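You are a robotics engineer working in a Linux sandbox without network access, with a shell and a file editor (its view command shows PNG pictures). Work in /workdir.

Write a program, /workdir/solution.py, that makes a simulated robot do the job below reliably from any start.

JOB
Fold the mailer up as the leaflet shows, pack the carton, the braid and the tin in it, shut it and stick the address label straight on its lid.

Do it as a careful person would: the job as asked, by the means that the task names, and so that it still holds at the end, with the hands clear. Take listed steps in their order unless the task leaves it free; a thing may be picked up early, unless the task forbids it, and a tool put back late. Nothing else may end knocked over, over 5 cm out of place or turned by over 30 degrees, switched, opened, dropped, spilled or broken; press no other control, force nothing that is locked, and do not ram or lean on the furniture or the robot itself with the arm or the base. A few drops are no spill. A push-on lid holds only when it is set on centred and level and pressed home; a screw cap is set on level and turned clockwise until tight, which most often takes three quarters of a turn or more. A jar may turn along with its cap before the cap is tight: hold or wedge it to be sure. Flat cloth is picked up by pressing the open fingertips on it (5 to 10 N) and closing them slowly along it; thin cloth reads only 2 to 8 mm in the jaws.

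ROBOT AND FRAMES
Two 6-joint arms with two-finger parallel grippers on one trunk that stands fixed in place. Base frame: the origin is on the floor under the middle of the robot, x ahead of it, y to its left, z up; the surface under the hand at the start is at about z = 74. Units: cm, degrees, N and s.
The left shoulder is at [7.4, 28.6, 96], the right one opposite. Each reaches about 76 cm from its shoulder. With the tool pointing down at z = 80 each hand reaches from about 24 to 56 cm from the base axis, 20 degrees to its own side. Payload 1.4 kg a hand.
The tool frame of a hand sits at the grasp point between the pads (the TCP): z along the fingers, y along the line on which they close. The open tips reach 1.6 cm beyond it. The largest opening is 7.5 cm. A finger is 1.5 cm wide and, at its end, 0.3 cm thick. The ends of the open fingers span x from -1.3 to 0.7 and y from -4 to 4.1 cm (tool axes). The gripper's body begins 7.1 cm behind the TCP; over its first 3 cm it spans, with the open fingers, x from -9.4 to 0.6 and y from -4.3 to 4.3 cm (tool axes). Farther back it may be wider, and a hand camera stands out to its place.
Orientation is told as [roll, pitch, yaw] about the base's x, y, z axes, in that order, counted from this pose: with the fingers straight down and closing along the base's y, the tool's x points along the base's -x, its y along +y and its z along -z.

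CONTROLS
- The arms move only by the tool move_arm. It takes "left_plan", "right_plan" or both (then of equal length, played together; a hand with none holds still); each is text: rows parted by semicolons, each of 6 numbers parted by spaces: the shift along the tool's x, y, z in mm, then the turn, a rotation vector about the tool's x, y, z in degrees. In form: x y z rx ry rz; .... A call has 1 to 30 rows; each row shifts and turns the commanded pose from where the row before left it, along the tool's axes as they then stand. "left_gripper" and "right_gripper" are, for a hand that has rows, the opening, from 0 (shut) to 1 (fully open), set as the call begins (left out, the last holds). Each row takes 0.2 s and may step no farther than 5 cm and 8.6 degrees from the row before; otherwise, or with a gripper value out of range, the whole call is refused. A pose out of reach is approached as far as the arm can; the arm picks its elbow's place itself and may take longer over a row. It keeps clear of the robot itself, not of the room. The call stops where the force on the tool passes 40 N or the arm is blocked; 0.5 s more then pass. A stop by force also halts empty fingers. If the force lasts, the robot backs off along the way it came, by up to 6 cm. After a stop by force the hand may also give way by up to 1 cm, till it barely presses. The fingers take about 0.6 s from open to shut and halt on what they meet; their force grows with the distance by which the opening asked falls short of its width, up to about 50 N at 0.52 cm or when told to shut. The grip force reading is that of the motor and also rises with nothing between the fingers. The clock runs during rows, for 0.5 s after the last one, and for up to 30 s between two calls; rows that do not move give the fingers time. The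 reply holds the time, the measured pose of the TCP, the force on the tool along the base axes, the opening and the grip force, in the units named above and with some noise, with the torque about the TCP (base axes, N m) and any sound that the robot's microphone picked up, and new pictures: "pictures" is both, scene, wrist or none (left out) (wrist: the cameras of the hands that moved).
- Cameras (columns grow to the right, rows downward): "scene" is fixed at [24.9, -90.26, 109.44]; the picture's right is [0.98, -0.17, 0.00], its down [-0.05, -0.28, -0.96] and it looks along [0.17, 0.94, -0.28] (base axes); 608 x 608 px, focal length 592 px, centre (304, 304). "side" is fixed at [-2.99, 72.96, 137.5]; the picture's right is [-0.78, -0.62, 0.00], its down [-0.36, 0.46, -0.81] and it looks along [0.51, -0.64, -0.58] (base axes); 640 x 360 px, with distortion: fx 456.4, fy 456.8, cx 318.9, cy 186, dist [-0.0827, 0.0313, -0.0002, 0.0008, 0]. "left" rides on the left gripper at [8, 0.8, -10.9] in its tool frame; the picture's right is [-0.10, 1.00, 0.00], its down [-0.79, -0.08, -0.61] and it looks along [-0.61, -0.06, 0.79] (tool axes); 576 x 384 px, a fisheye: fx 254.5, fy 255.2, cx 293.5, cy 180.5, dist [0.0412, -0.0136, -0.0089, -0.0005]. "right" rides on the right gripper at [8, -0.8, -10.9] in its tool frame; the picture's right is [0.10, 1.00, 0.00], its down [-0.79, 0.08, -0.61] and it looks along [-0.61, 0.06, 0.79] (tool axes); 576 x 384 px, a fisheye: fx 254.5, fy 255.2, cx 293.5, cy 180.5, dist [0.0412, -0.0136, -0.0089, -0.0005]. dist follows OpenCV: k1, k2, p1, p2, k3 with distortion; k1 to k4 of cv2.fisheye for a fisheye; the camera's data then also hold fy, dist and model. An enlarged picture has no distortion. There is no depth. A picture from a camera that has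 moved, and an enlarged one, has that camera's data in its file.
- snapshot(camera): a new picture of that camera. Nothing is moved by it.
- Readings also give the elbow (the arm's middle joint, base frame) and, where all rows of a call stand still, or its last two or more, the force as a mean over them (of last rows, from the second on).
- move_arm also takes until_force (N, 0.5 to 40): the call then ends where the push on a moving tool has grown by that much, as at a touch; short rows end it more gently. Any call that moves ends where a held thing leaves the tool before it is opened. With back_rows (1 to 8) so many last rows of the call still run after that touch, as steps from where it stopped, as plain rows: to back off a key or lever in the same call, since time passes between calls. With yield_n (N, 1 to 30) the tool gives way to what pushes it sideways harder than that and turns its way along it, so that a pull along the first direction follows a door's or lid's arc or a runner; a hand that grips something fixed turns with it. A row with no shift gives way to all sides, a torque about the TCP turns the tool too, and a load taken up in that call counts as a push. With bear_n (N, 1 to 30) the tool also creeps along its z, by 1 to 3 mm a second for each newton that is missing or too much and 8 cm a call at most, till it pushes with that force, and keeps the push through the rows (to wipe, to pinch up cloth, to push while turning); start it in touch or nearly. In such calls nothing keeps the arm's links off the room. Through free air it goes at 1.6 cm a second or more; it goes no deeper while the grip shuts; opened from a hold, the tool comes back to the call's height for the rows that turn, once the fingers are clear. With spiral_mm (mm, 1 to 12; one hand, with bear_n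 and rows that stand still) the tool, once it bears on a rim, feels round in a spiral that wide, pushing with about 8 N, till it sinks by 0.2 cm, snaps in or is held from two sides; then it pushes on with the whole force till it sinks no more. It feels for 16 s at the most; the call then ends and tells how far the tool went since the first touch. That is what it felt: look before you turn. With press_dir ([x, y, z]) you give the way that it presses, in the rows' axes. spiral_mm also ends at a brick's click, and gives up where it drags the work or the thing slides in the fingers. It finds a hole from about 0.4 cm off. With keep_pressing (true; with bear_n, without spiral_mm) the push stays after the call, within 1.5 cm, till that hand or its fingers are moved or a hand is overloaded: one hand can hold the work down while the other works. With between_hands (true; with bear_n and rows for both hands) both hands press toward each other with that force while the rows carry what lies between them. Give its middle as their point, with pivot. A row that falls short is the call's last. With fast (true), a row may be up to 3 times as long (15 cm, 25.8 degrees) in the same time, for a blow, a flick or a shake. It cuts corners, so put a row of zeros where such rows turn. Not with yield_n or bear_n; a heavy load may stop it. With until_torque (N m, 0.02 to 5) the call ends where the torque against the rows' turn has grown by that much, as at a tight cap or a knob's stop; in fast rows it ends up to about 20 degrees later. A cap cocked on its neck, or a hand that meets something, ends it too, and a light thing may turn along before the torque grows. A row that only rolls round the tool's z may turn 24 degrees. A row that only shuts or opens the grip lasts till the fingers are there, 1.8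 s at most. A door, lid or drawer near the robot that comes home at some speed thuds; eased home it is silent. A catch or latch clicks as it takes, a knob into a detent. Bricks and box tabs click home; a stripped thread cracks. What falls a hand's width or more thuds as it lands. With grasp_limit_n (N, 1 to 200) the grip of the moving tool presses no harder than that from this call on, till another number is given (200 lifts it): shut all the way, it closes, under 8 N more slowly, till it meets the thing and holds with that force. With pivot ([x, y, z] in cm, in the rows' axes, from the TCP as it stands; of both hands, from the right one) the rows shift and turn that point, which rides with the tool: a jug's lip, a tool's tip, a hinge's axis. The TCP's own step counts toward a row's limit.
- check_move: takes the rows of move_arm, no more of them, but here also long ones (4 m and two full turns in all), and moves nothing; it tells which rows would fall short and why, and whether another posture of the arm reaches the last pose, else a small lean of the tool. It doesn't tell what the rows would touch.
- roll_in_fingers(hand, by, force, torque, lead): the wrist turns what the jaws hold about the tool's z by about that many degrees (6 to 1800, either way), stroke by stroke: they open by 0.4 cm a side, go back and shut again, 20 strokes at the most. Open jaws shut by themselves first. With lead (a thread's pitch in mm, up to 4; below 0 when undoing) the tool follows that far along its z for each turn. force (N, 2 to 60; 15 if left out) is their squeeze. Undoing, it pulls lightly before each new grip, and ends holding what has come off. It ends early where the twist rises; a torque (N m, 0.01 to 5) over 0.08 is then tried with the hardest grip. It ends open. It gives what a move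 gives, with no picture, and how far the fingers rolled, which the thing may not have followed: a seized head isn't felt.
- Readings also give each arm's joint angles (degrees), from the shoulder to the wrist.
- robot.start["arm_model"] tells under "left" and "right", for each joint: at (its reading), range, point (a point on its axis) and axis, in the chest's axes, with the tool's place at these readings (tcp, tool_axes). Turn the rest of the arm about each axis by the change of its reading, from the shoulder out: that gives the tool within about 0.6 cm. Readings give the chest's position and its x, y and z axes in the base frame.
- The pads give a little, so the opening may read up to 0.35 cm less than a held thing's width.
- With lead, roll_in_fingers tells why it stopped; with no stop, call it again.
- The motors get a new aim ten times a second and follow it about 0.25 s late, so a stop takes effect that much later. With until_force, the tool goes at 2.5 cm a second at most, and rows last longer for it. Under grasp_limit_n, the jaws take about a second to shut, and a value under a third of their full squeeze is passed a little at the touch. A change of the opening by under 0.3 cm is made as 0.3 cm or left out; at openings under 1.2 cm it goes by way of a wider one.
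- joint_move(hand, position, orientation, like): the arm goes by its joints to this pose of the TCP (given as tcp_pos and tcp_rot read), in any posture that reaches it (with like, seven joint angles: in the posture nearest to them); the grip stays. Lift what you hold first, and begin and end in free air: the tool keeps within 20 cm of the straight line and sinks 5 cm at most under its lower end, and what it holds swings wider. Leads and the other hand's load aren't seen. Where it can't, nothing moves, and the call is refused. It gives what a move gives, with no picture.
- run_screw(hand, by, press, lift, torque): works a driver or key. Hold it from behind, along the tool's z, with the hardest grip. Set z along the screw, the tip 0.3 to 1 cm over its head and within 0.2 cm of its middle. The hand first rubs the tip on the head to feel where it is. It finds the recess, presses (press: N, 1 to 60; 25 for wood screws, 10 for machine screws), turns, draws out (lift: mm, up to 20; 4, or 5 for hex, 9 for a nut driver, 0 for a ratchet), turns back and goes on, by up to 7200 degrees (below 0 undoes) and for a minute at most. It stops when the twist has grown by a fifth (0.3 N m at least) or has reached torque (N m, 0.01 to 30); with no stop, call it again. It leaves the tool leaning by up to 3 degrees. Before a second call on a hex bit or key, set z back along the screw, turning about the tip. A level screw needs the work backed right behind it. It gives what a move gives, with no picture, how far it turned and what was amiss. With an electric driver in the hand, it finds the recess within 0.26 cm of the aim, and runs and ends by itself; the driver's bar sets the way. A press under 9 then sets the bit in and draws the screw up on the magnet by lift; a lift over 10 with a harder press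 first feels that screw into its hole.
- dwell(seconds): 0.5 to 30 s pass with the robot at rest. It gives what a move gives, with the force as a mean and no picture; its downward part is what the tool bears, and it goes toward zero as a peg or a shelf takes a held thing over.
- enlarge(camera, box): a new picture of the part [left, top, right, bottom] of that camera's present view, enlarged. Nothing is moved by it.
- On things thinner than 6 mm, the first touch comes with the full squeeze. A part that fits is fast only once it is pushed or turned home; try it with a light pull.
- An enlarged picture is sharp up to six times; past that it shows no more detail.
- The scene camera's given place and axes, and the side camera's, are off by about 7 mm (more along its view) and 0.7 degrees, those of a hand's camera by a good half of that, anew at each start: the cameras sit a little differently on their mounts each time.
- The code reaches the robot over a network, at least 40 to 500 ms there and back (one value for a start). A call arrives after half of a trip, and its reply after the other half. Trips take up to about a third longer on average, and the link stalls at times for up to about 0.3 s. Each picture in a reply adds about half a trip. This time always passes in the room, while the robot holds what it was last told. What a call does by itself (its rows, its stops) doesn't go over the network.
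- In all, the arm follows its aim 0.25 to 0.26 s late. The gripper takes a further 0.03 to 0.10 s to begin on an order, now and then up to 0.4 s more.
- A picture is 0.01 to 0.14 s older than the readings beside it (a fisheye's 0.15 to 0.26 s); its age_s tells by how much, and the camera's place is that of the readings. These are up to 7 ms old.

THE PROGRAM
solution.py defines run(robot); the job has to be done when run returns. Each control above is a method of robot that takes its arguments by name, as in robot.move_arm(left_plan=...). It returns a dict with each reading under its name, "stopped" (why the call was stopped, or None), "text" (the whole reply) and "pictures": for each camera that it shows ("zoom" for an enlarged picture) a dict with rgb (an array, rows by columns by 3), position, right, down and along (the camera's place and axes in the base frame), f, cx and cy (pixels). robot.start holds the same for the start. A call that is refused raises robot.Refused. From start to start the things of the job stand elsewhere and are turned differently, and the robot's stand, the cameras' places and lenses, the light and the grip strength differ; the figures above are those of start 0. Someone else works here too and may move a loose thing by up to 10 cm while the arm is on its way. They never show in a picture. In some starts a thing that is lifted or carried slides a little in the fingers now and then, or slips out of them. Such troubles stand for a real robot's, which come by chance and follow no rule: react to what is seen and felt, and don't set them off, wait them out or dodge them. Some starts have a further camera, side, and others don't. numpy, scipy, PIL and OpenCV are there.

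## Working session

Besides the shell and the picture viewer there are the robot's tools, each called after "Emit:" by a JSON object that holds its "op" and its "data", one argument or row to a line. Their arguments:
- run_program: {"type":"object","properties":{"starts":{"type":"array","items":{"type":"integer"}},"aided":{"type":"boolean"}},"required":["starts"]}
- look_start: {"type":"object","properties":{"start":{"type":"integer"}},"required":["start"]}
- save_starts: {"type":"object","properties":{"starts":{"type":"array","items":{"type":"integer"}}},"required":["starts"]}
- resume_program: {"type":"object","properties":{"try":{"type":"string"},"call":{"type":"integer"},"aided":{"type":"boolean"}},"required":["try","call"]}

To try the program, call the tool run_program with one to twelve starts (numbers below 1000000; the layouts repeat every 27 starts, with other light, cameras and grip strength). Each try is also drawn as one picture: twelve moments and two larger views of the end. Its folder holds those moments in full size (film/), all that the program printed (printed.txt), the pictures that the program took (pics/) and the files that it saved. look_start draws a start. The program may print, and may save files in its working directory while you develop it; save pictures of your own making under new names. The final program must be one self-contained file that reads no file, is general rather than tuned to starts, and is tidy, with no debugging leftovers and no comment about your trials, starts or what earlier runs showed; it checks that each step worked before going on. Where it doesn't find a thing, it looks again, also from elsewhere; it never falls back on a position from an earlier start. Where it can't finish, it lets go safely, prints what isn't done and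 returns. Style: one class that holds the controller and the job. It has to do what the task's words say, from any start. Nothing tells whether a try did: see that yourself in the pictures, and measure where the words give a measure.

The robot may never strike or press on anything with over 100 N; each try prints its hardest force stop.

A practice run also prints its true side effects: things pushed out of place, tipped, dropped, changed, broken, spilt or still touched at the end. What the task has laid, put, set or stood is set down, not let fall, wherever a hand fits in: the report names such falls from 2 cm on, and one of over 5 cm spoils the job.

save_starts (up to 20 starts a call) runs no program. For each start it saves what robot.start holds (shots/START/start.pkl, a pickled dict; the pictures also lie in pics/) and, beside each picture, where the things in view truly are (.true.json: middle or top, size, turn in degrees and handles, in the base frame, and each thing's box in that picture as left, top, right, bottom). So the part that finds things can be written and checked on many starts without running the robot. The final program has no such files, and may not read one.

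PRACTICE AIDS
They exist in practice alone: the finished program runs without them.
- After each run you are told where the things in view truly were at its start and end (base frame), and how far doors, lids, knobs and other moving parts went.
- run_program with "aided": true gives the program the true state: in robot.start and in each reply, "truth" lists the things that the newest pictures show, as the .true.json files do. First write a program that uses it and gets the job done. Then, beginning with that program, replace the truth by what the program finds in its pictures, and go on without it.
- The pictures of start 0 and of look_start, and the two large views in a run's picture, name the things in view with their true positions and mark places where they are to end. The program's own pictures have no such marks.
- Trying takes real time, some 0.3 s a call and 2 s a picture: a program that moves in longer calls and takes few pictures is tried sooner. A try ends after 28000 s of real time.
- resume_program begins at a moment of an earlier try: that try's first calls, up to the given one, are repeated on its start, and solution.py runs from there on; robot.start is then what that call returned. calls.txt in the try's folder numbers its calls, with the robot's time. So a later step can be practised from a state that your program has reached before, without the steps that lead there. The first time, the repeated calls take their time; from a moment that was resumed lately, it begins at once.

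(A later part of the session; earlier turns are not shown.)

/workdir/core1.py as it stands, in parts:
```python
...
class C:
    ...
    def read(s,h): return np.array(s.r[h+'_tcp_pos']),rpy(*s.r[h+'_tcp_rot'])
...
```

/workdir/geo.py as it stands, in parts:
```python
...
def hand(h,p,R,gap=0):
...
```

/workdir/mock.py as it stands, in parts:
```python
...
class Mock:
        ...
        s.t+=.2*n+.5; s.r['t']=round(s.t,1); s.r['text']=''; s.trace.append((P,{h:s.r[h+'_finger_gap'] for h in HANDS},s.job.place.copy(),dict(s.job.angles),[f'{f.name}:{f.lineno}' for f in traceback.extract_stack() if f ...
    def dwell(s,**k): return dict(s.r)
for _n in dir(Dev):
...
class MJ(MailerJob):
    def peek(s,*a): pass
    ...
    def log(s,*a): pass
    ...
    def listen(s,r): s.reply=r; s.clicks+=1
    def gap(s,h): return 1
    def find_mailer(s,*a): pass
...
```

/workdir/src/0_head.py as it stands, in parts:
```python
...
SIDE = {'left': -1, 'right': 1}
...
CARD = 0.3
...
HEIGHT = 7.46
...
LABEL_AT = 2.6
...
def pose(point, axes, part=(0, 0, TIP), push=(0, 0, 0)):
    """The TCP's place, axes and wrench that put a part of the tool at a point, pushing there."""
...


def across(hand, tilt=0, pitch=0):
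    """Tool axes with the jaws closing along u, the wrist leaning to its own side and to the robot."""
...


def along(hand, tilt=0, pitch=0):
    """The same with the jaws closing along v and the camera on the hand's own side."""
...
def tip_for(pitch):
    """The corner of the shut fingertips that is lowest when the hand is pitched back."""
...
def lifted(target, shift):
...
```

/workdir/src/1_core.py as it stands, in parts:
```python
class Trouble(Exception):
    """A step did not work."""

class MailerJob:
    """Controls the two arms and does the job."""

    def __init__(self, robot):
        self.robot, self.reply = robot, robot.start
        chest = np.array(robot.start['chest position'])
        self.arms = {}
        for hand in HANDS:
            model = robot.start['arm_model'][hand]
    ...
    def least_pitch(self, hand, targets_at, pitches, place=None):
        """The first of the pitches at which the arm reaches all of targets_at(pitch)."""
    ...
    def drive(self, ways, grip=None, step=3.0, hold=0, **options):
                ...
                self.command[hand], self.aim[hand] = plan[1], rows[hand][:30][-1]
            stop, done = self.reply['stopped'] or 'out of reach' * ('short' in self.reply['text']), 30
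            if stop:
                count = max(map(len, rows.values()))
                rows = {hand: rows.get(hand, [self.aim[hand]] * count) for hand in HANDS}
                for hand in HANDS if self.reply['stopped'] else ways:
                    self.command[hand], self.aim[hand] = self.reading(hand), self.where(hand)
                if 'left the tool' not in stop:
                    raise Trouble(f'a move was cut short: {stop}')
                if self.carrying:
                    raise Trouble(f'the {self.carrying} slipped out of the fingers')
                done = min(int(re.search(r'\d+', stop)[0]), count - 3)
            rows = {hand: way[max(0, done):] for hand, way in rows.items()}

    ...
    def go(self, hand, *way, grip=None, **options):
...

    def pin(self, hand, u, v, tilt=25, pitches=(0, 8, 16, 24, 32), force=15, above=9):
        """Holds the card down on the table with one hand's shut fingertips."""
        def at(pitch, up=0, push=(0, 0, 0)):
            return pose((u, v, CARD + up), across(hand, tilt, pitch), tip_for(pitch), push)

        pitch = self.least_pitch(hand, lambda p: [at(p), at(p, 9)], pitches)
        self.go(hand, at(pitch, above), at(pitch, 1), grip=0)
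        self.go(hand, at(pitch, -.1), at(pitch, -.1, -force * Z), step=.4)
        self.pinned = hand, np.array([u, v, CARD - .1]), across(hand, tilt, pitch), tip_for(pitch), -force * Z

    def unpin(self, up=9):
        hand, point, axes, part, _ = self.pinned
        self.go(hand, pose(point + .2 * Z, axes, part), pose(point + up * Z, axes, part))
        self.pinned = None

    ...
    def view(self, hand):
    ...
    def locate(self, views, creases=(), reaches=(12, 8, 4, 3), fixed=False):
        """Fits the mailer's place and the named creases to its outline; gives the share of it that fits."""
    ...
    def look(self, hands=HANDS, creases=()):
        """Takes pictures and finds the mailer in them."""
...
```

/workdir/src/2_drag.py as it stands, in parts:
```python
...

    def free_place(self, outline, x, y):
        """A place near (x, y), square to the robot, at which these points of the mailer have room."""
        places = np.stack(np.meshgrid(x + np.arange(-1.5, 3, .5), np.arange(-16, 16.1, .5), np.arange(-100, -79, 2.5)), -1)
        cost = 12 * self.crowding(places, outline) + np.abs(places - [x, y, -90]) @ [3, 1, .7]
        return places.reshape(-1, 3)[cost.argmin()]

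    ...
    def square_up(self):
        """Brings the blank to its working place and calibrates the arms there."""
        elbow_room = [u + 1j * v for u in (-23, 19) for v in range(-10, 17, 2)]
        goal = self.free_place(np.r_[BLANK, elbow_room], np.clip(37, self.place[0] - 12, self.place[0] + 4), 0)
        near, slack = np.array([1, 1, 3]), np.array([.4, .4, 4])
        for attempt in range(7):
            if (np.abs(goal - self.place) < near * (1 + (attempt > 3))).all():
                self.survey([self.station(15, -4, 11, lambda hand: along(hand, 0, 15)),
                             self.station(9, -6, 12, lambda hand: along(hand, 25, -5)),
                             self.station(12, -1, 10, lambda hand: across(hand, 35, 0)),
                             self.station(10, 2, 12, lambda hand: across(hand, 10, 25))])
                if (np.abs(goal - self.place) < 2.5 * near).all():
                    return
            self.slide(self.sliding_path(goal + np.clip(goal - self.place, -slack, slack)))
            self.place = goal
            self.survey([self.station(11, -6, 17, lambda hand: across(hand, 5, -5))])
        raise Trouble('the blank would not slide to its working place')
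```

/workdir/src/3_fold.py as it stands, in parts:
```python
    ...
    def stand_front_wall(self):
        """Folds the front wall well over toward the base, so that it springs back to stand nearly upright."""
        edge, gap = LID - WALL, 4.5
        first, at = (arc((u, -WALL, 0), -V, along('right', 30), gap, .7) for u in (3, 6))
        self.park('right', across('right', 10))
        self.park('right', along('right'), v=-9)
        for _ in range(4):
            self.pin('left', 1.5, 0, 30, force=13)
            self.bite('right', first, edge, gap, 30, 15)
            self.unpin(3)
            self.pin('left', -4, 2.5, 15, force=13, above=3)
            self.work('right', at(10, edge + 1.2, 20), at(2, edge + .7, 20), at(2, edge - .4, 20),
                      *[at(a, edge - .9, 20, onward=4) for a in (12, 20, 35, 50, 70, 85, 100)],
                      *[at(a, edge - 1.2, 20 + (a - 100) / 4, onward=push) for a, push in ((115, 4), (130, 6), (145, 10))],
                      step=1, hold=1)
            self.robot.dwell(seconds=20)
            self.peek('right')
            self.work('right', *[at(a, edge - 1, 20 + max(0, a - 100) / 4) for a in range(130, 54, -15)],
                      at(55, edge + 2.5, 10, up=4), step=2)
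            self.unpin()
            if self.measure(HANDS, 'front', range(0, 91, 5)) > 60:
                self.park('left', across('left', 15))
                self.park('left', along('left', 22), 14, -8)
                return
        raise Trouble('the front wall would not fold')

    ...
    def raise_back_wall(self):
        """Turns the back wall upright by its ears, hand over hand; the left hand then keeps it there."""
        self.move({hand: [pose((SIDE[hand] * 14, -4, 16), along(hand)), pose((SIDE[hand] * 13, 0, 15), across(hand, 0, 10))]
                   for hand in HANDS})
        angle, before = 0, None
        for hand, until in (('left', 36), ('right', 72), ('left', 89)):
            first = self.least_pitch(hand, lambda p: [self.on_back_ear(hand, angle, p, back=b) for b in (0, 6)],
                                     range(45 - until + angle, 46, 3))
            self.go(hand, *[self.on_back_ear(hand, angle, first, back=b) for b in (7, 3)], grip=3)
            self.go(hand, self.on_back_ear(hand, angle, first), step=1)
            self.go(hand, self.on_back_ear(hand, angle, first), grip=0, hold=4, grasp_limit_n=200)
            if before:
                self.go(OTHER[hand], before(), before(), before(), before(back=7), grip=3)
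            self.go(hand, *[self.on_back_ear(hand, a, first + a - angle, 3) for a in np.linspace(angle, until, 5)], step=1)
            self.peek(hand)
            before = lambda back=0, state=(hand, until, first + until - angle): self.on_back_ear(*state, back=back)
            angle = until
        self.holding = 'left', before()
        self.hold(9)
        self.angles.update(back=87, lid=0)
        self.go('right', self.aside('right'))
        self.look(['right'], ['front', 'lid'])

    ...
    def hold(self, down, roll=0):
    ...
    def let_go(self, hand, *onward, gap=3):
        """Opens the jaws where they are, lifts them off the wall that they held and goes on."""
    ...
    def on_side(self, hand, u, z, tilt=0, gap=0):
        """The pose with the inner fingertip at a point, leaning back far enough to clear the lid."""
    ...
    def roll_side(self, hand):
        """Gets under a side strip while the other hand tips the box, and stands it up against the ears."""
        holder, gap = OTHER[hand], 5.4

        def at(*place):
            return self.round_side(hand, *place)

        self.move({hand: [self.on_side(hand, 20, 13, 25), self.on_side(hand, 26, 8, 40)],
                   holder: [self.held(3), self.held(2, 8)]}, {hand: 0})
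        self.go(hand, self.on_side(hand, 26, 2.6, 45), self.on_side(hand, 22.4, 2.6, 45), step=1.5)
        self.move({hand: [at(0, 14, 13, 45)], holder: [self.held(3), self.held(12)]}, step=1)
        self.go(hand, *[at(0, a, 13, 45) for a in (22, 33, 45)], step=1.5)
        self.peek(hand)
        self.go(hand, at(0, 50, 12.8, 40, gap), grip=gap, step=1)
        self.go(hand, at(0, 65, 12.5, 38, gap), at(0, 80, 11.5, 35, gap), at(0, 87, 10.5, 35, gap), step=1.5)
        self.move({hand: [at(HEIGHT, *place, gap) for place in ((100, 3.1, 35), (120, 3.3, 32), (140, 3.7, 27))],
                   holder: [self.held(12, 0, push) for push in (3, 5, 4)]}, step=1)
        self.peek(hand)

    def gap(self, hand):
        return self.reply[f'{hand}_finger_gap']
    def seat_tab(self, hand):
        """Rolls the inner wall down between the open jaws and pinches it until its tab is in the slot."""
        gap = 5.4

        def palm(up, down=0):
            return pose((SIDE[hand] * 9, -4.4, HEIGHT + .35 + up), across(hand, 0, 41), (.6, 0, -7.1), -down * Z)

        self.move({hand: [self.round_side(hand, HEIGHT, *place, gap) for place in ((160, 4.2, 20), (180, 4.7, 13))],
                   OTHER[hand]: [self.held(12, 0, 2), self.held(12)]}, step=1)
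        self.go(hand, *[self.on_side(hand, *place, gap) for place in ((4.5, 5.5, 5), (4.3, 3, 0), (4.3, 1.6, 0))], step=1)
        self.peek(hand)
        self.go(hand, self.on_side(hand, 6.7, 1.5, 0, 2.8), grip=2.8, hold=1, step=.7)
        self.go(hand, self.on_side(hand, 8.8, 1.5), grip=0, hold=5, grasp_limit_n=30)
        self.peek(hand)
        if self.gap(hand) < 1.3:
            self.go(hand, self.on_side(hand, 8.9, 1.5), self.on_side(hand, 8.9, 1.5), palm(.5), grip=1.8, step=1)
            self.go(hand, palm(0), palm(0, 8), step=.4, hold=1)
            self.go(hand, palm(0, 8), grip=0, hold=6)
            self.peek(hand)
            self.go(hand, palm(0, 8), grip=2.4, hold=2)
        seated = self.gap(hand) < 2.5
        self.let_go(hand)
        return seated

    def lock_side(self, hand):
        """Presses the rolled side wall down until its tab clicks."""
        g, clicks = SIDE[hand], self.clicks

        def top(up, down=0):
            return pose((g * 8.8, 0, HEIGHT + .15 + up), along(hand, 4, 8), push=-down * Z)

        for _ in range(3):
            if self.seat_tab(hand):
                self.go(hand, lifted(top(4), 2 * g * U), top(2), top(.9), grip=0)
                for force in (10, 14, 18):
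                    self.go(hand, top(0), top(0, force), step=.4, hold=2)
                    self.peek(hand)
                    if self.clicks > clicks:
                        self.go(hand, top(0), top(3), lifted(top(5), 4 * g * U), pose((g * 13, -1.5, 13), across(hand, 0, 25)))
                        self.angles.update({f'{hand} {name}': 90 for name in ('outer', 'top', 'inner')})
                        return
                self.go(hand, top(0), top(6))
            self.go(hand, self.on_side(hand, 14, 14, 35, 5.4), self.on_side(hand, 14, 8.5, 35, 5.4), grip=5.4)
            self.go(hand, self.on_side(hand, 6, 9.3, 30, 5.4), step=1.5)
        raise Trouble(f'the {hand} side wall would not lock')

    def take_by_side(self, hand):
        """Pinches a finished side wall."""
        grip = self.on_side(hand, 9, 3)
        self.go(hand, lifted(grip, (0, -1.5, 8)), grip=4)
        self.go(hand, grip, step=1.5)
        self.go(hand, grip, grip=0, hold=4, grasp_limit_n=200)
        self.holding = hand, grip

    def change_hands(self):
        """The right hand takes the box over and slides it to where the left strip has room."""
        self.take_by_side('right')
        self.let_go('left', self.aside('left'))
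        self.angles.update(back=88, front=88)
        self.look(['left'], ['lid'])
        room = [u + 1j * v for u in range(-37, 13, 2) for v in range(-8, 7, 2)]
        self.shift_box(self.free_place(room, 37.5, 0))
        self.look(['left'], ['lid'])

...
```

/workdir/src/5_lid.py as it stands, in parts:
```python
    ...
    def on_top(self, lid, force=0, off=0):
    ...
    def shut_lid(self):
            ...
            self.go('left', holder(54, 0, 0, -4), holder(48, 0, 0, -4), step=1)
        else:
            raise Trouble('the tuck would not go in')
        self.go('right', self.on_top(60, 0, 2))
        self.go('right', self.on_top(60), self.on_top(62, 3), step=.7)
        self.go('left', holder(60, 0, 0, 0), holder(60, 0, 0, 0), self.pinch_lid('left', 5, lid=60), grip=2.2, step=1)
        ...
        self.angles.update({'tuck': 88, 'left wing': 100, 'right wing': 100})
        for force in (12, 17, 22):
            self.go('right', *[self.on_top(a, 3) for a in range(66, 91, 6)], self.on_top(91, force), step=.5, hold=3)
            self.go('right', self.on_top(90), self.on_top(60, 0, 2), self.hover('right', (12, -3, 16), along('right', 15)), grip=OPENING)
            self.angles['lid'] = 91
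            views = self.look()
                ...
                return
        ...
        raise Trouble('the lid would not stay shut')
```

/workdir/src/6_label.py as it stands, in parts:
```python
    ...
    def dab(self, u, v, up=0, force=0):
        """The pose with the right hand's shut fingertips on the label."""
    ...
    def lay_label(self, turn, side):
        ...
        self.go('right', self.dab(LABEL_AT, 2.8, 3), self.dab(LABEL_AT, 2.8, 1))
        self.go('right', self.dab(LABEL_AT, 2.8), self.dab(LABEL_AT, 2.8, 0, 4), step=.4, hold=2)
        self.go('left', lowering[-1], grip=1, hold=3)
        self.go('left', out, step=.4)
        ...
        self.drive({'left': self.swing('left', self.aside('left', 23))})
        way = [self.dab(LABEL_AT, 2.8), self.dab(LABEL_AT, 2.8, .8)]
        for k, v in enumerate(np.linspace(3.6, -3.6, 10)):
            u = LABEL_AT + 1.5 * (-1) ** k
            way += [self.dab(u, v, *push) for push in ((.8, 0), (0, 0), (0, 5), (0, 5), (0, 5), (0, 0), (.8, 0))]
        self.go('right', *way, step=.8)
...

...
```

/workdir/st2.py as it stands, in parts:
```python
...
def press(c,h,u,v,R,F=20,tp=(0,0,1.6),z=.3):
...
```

```bash
cd /workdir; export OMP_NUM_THREADS=1 OPENBLAS_NUM_THREADS=1; F=$(sed -e 's/look_around; square_up; //' stages0.txt); for P in "36.3,1,-91." "38,0,-90." "40,0,-90." "41.5,0,-90."; do echo "## $P"; python3 mock.py "-believe(np.array([$P]),{}); $F" "[3]" | sed -e 's/  */ /g' | cut -c1-900; done; python3 mock.py "-square_up" | cut -c1-40 | paste - - - 
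```

```text
## 36.3,1,-91.
3 [stand_front_wall] hands:-0.4(plate-f2@bite:1009) beam:0.8(rplate@stand_front_wall:1055) [roll_side('right')] tray:0.5(rf2@roll_side:1158) [lock_side('right')] hands:0.9(motor-motor@seat_tab:1180) [lock_side('left')] hands:0.6(motor-motor@seat_tab:1180) t=287
## 38,0,-90.
3 [stand_front_wall] hands:-0.2(plate-f2@bite:1009) [roll_side('right')] tray:0.5(rf2@roll_side:1158) [lock_side('left')] hands:0.6(motor-motor@seat_tab:1180) t=287
## 40,0,-90.
3 [stand_front_wall] hands:-0.2(plate-f2@bite:1009) [roll_side('right')] tray:0.6(rf2@roll_side:1158) [lock_side('left')] hands:0.6(motor-motor@seat_tab:1180) t=287
## 41.5,0,-90.
3 [stand_front_wall] hands:-0.4(plate-f1@bite:1009) [roll_side('right')] tray:0.6(rf2@roll_side:1158) [lock_side('left')] hands:0.6(motor-motor@seat_tab:1180) t=288
0 [ 37.   3. -90.] t=23	1 [ 37.   0. -90.] t=21	2 [ 37.  10. -90.] t=22
3 [ 37.   1. -90.] t=20	4 [ 37.    0.  -92.5] t=23	5 [ 37.   3. -90.] t=21
6 [ 37.    3.5 -90. ] t=22	7 [ 37.    1.5 -90. ] t=20	8 [ 37.  -4. -90.] t=21
9 [ 37.   -1.5 -90. ] t=21	10 [ 37.    5.5 -92.5] t=23	11 [ 37.  -1. -90.] t=22
12 [ 37.   0. -90.] t=20	13 [ 37.   0. -90.] t=22	14 [ 38.5   1.  -90. ] t=24
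15 [ 37.   3. -90.] t=22	16 [ 37.   -2.5 -90. ] t=21	17 [ 37.  -2. -90.] t=22
18 [ 37.    9.5 -90. ] t=22	19 [ 37.   0. -90.] t=22	20 [ 37.   0. -90.] t=21
21 [ 36.2   7.5 -90. ] t=20	22 [ 37.   -6.5 -90. ] t=22	23 [ 37.    7.5 -90. ] t=20
24 [ 37.    2.5 -90. ] t=21	25 [ 37.  10. -90.] t=21	26 [ 37.   0. -90.] t=21
```

```bash
cd /workdir; ls runs/072_start8/pics/*.png | tail -12; python3 - <<'E'
import cv2,glob,numpy as np
f=sorted(glob.glob('/workdir/runs/072_start8/pics/*.png'))[-7:-1]
im=[cv2.resize(cv2.imread(x),(432,288)) for x in f]
cv2.imwrite('/workdir/v/m.png',np.vstack([np.hstack(im[:3]),np.hstack(im[3:])]))
E
```

```text
runs/072_start8/pics/130_right.png
runs/072_start8/pics/144_left.png
runs/072_start8/pics/145_right.png
runs/072_start8/pics/153_left.png
runs/072_start8/pics/160_right.png
runs/072_start8/pics/166_left.png
runs/072_start8/pics/170_right.png
runs/072_start8/pics/176_right.png
runs/072_start8/pics/181_right.png
runs/072_start8/pics/185_right.png
runs/072_start8/pics/188_right.png
runs/072_start8/pics/193_zoom.png
```

View /workdir/v/m.png

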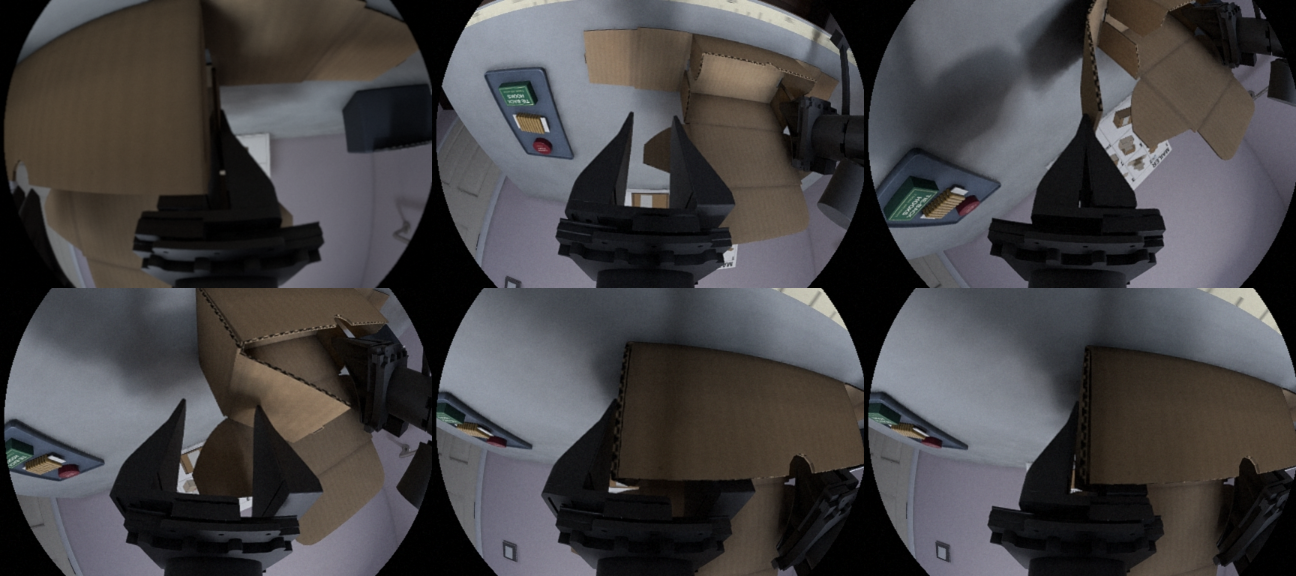

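```bash
cd /workdir; python3 - <<'E'
def sub(p,a,b,n=1):
    s=open(p).read(); assert s.count(a)>=1,(p,a); open(p,'w').write(s.replace(a,b) if n==0 else s.replace(a,b,n))
sub('src/1_core.py','''class MailerJob:''','''class Blocked(Trouble):
    """A move was stopped on its way."""


class MailerJob:''')
sub('src/1_core.py',"raise Trouble(f'a move was cut short: {stop}')","raise Blocked(f'a move was cut short: {stop}')")
s=open('src/1_core.py').read()
a=s.index("    def pin(self"); b=s.index("    def unpin")
sub('src/1_core.py',s[a:b],'''    def press(self, hand, at, force, up=.6):
        """Feels its way down onto something and bears on it, at(height, force) being the pose; gives the height."""
        push = 0
        for _ in range(10):
            self.go(hand, at(up, push), step=.5)
            felt = self.reply[f'{hand}_force'][2]
            if push and abs(felt - force) < 4 or up < -1:
                break
            up, push = (up + (felt - push - 2) / 35, force - 2) if felt > 6 else (up - .3, push)
        return up

    def pin(self, hand, u, v, tilt=25, force=19, above=9):
        """Holds the card down on the table with one hand's shut fingertips."""
        def at(up, force=0):
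            return leaning(pitch, up, force)

        def leaning(pitch, up, force=0):
            return pose((u, v, CARD + up), across(hand, tilt, pitch), tip_for(pitch), -force * Z)

        pitch = self.least_pitch(hand, lambda p: [leaning(p, 0), leaning(p, 9)], range(0, 33, 8))
        self.go(hand, at(above), at(1), grip=0)
        up = self.press(hand, at, force, .2)
        self.pinned = hand, np.array([u, v, CARD + up]), across(hand, tilt, pitch), tip_for(pitch), (2 - force) * Z

''')
sub('src/3_fold.py',"self.pin('left', 1.5, 0, 30, force=13)","self.pin('left', 1.5, 0, 30)")
sub('src/3_fold.py',"15, force=13, above=3)","15, above=3)")
sub('src/3_fold.py',"self.look(['right'], ['front', 'lid'])","self.look(['right'], ['lid'])")
sub('src/3_fold.py','''(3, 5, 4)]}, step=1)
        self.peek(hand)
''','''(3, 5, 4)]}, step=1)
        self.angles.update({f'{hand} outer': 90, f'{hand} top': 34, f'{hand} inner': 12})
        self.locate([self.view(hand)], ['lid'], (20, 12, 8, 4, 3))
''')
sub('src/3_fold.py','''            self.go(hand, self.on_side(hand, 8.9, 1.5), self.on_side(hand, 8.9, 1.5), palm(.5), grip=1.8, step=1)
            self.go(hand, palm(0), palm(0, 8), step=.4, hold=1)
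            self.go(hand, palm(0, 8), grip=0, hold=6)
            self.peek(hand)
            self.go(hand, palm(0, 8), grip=2.4, hold=2)
''','''            self.go(hand, self.on_side(hand, 8.9, 1.5), self.on_side(hand, 8.9, 1.5), palm(1), grip=1.8, step=1)
            up = self.press(hand, palm, 14)
            self.go(hand, palm(up, 12), grip=0, hold=6)
            self.peek(hand)
            self.go(hand, palm(up, 12), grip=2.4, hold=2)
''')
s=open('src/3_fold.py').read()
a=s.index("    def lock_side"); b=s.index("    def take_by_side")
sub('src/3_fold.py',s[a:b],'''    def press_side(self, hand, clicks):
        """Presses on top of a rolled side wall, ever harder, until there are more clicks than these."""
        g = SIDE[hand]

        def top(up, down=0):
            return pose((g * 8.8, 0, HEIGHT + .15 + up), along(hand, 4, 8), push=-down * Z)

        self.go(hand, lifted(top(4), 2 * g * U), top(2), top(1.2), grip=0)
        up = .6
        for force in (16, 22, 28):
            up = self.press(hand, top, force, up)
            self.peek(hand)
            if self.clicks > clicks:
                break
        self.go(hand, top(up), top(3), lifted(top(5), 4 * g * U), pose((g * 13, -1.5, 13), across(hand, 0, 25)))

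    def lock_side(self, hand):
        """Rolls the inner wall in and presses it down until its tab clicks."""
        clicks = self.clicks
        for _ in range(4):
            try:
                if self.seat_tab(hand):
                    self.press_side(hand, clicks)
            except Blocked:
                self.hold(12)
                self.let_go(hand)
            if self.clicks > clicks:
                self.angles.update({f'{hand} {name}': 90 for name in ('outer', 'top', 'inner')})
                return
            self.go(hand, self.on_side(hand, 14, 14, 35, 5.4), self.on_side(hand, 14, 8.5, 35, 5.4), grip=5.4)
            self.go(hand, self.on_side(hand, 6, 9.3, 30, 5.4), step=1.5)
        raise Trouble(f'the {hand} side wall would not lock')

''')
sub('src/3_fold.py',"self.free_place(room, 37.5, 0)","self.free_place(room, 38.5, 0)")
sub('src/2_drag.py',"np.clip(37, self.place[0] - 12, self.place[0] + 4)","np.clip(39, self.place[0] - 12, self.place[0] + 6)")
sub('src/2_drag.py',"np.arange(-1.5, 3, .5)","np.arange(-.5, 2.1, .5)")
sub('src/5_lid.py','''        for force in (12, 17, 22):
            self.go('right', *[self.on_top(a, 3) for a in range(66, 91, 6)], self.on_top(91, force), step=.5, hold=3)
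''','''        for force in (20, 25, 30):
            self.go('right', *[self.on_top(a, 3) for a in range(66, 85, 6)], step=.5)
            self.press('right', lambda up, push: self.on_top(91, push, up), force)
''')
sub('src/6_label.py','''        self.go('right', self.dab(LABEL_AT, 2.8), self.dab(LABEL_AT, 2.8, 0, 4), step=.4, hold=2)
''','''        top = self.press('right', lambda up, push: self.dab(LABEL_AT, 2.8, up, push), 9)
''')
sub('src/6_label.py','''way = [self.dab(LABEL_AT, 2.8), self.dab(LABEL_AT, 2.8, .8)]''','''way = [self.dab(LABEL_AT, 2.8, top), self.dab(LABEL_AT, 2.8, top + .8)]''')
sub('src/6_label.py','''way += [self.dab(u, v, *push) for push in ((.8, 0), (0, 0), (0, 5), (0, 5), (0, 5), (0, 0), (.8, 0))]''',
'''way += [self.dab(u, v, top + up, push) for up, push in ((.8, 0), (0, 0), (0, 6), (0, 6), (0, 6), (0, 0), (.8, 0))]''')
E
sed -i "s/    def dwell(s,\*\*k): return dict(s.r)/    def dwell(s,**k): return dict(s.r)/; s/    def gap(s,h): return 1/    def gap(s,h): return 1\n    def press(s,h,at,f,up=.6): s.go(h,at(up,0),at(0,0),at(0,f),step=.5); return 0/" mock.py
python3 - <<'E'
p='/workdir/devh.py'; s=open(p).read()
s=s.replace("    def free_place(self","    def press(self, hand, at, f, *a):\n        c = self.robot.calls; up = super().press(hand, at, f, *a); self.log('== press', hand[0], f, 'up %.2f felt %.0f in %d' % (up, self.reply[hand + '_force'][2], self.robot.calls - c)); return up\n    def free_place(self")
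open(p,'w').write(s)
E
export OMP_NUM_THREADS=1 OPENBLAS_NUM_THREADS=1; ./mk.sh "[3,21]" | cut -c1-600
```

```text
3 [39 1 -90] [pack] box:1.1(rf1-left inner@set_good_down:1377) <[40.5 -4 -96] 0.5 1s> L(-15, 45, 1)[40.5 -4 -108] 5s t=567
21 [38.2 7.5 -90] [pack] box:1.1(rf1-left inner@set_good_down:1377) <[42 0 -92] 0.6 0s> L(0, 45, 1)[42 0 -112] 3s t=570
```

Emit:
{"op": "run_program", "data": {
  "starts": [3,8],
  "aided": true
}}

```text
start 3: the program ran to its end; ended at 755 s after 412 calls; force stops 0; side effects: none; picture: runs/073_start3/film.png
truly, at the start (base frame, cm): mailer middle [37.0, 0.9, 74.1], turned -111.0 degrees; carton middle [28.5, -33.3, 75.2], turned -82.0 degrees; mailer inside top [37.4, 0.8, 74.3], turned -111.0 degrees; braid middle [36.7, -32.6, 75.2], turned -89.0 degrees; tin middle [45.0, -31.8, 75.2], turned -77.0 degrees; address label middle [35.5, 46.3, 81.5], turned -120.0 degrees; label feeder middle [39.0, 44.2, 77.7], turned -120.0 degrees; mailer right inner wall middle [29.5, -18.6, 74.1], turned to 0.0 degrees (shut 90.0, open 0.0); mailer right wall top middle [30.9, -14.9, 74.1], turned to 0.0 degrees (shut 90.0, open 0.0); order tray middle [36.7, -32.6, 74.6], turned -85.0 degrees; mailer right outer wall middle [32.3, -11.2, 74.1], turned to -0.0 degrees (shut 90.0, open 0.0); mailer right back ear middle [41.0, -12.7, 74.1], turned to 0.0 degrees (shut 90.0, open 0.0); mailer right front ear middle [24.9, -6.5, 74.1], turned to -0.0 degrees (shut 90.0, open 0.0); mailer left inner wall middle [44.4, 20.4, 74.1], turned to 0.0 degrees (shut 90.0, open 0.0); mailer right lid wing middle [49.3, -15.4, 74.1], turned to 0.0 degrees (shut 90.0, open 0.0); mailer left front ear middle [32.9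, 14.6, 74.1], turned to -0.0 degrees (shut 90.0, open 0.0)
truly, at the end (base frame, cm): mailer middle [40.1, -2.0, 74.1], turned -107.0 degrees; carton middle [41.2, 0.6, 75.1], turned -17.0 degrees; mailer inside top [40.5, -2.1, 74.3], turned -107.0 degrees; braid middle [39.6, -5.4, 75.1], turned -16.0 degrees; tin middle [41.1, 0.2, 76.7], turned -84.0 degrees; address label middle [40.0, -4.2, 81.4], turned -107.0 degrees; mailer right wall top middle [37.5, -10.6, 81.5], turned to 89.2 degrees (shut 90.0, open 0.0); mailer right front ear middle [34.7, -9.7, 77.7], turned to 89.8 degrees (shut 90.0, open 0.0); mailer right lid wing middle [38.1, -9.3, 78.6], turned to 102.9 degrees (shut 90.0, open 0.0); mailer right outer wall middle [37.4, -10.9, 77.8], turned to 89.6 degrees (shut 90.0, open 0.0); mailer right inner wall middle [37.6, -10.2, 77.9], turned to 90.2 degrees (shut 90.0, open 0.0); mailer right back ear middle [40.2, -11.4, 77.6], turned to 89.5 degrees (shut 90.0, open 0.0); mailer left wall top middle [42.8, 6.6, 81.5], turned to 86.8 degrees (shut 90.0, open 0.0); mailer lid middle [40.2, -2.0, 81.2], turned to 91.5 degrees (shut 90.0, open 0.0); mailer left outer wall middle [42.9, 6.9, 77.8], turned to 89.6 degrees (shut 90.0, open 0.0); mailer left front ear middle [40.0, 7.5, 77.7], turned to 89.9 degrees (shut 90.0, open 0.0)
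truly, parts that move: mailer right inner wall turns from 90 (shut) to 0 (open) degrees: 0 at the start, 0 to 109.8 on the way, 90.2 at the end; mailer right wall top turns from 90 (shut) to 0 (open) degrees: 0 at the start, 0 to 98.9 on the way, 89.2 at the end; mailer right outer wall turns from 90 (shut) to 0 (open) degrees: -0 at the start, -0 to 90.4 on the way, 89.6 at the end; mailer right back ear turns from 90 (shut) to 0 (open) degrees: 0 at the start, 0 to 172 on the way, 89.5 at the end; mailer right front ear turns from 90 (shut) to 0 (open) degrees: -0 at the start, -25.1 to 172 on the way, 89.8 at the end; mailer left inner wall turns from 90 (shut) to 0 (open) degrees: 0 at the start, 0 to 109.6 on the way, 92.6 at the end; mailer right lid wing turns from 90 (shut) to 0 (open) degrees: 0 at the start, 0 to 172 on the way, 102.9 at the end; mailer left front ear turns from 90 (shut) to 0 (open) degrees: -0 at the start, -25.1 to 172 on the way, 89.9 at the end

start 8: the program ran to its end; ended at 911 s after 471 calls; force stops 2, the hardest at 43 N; side effects: none; picture: runs/073_start8/film.png
truly, at the start (base frame, cm): mailer middle [45.6, -2.4, 74.1], turned -133.0 degrees; carton middle [43.1, -43.1, 75.2], turned -88.0 degrees; mailer inside top [45.9, -2.6, 74.3], turned -133.0 degrees; braid middle [51.3, -43.2, 75.2], turned -95.0 degrees; tin middle [59.6, -43.4, 75.2], turned -83.0 degrees; address label middle [44.3, 27.4, 81.5], turned -69.0 degrees; label feeder middle [48.1, 28.9, 77.7], turned -69.0 degrees; mailer left front ear middle [46.9, 11.8, 74.1], turned to -0.0 degrees (shut 90.0, open 0.0); order tray middle [51.3, -43.2, 74.6], turned -91.0 degrees; mailer front wall middle [39.2, 3.6, 74.1], turned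 to 0.0 degrees (shut 90.0, open 0.0); mailer right inner wall middle [31.4, -17.6, 74.1], turned to 0.0 degrees (shut 90.0, open 0.0)
truly, at the end (base frame, cm): mailer middle [38.1, -8.2, 74.1], turned -90.0 degrees; carton middle [38.1, -5.6, 75.1], turned 0.0 degrees; mailer inside top [38.5, -8.2, 74.3], turned -90.0 degrees; braid middle [38.6, -11.6, 75.1], turned 1.0 degrees; tin middle [38.9, -5.6, 76.7], turned -73.0 degrees; address label middle [38.4, -11.2, 81.4], turned -90.0 degrees; mailer right wall top middle [38.1, -17.2, 81.4], turned to 92.8 degrees (shut 90.0, open 0.0); mailer right lid wing middle [38.3, -15.8, 78.6], turned to 103.0 degrees (shut 90.0, open 0.0); mailer right front ear middle [35.2, -17.2, 77.7], turned to 89.5 degrees (shut 90.0, open 0.0); mailer right outer wall middle [38.1, -17.6, 77.8], turned to 89.6 degrees (shut 90.0, open 0.0); mailer right inner wall middle [38.1, -16.9, 77.9], turned to 86.7 degrees (shut 90.0, open 0.0); mailer right back ear middle [40.9, -17.2, 77.6], turned to 89.5 degrees (shut 90.0, open 0.0); mailer left wall top middle [38.1, 0.8, 81.5], turned to 87.2 degrees (shut 90.0, open 0.0); mailer lid middle [38.1, -8.2, 81.2], turned to 91.5 degrees (shut 90.0, open 0.0); mailer left outer wall middle [38.1, 1.1, 77.8], turned to 89.6 degrees (shut 90.0, open 0.0); mailer left front ear middle [35.2, 0.8, 77.7], turned to 89.5 degrees (shut 90.0, open 0.0)
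truly, parts that move: mailer left front ear turns from 90 (shut) to 0 (open) degrees: -0 at the start, -33.4 to 172 on the way, 89.5 at the end; mailer front wall turns from 90 (shut) to 0 (open) degrees: 0 at the start, 0 to 148.4 on the way, 89.3 at the end; mailer right inner wall turns from 90 (shut) to 0 (open) degrees: 0 at the start, 0 to 107.4 on the way, 86.7 at the end; mailer right wall top turns from 90 (shut) to 0 (open) degrees: 0 at the start, 0 to 97.6 on the way, 92.8 at the end; mailer right outer wall turns from 90 (shut) to 0 (open) degrees: -0 at the start, -0 to 90.5 on the way, 89.6 at the end; mailer right back ear turns from 90 (shut) to 0 (open) degrees: 0 at the start, 0 to 172 on the way, 89.5 at the end; mailer right lid wing turns from 90 (shut) to 0 (open) degrees: 0 at the start, 0 to 172 on the way, 103 at the end; mailer right front ear turns from 90 (shut) to 0 (open) degrees: -0 at the start, -33.4 to 172 on the way, 89.5 at the end
```

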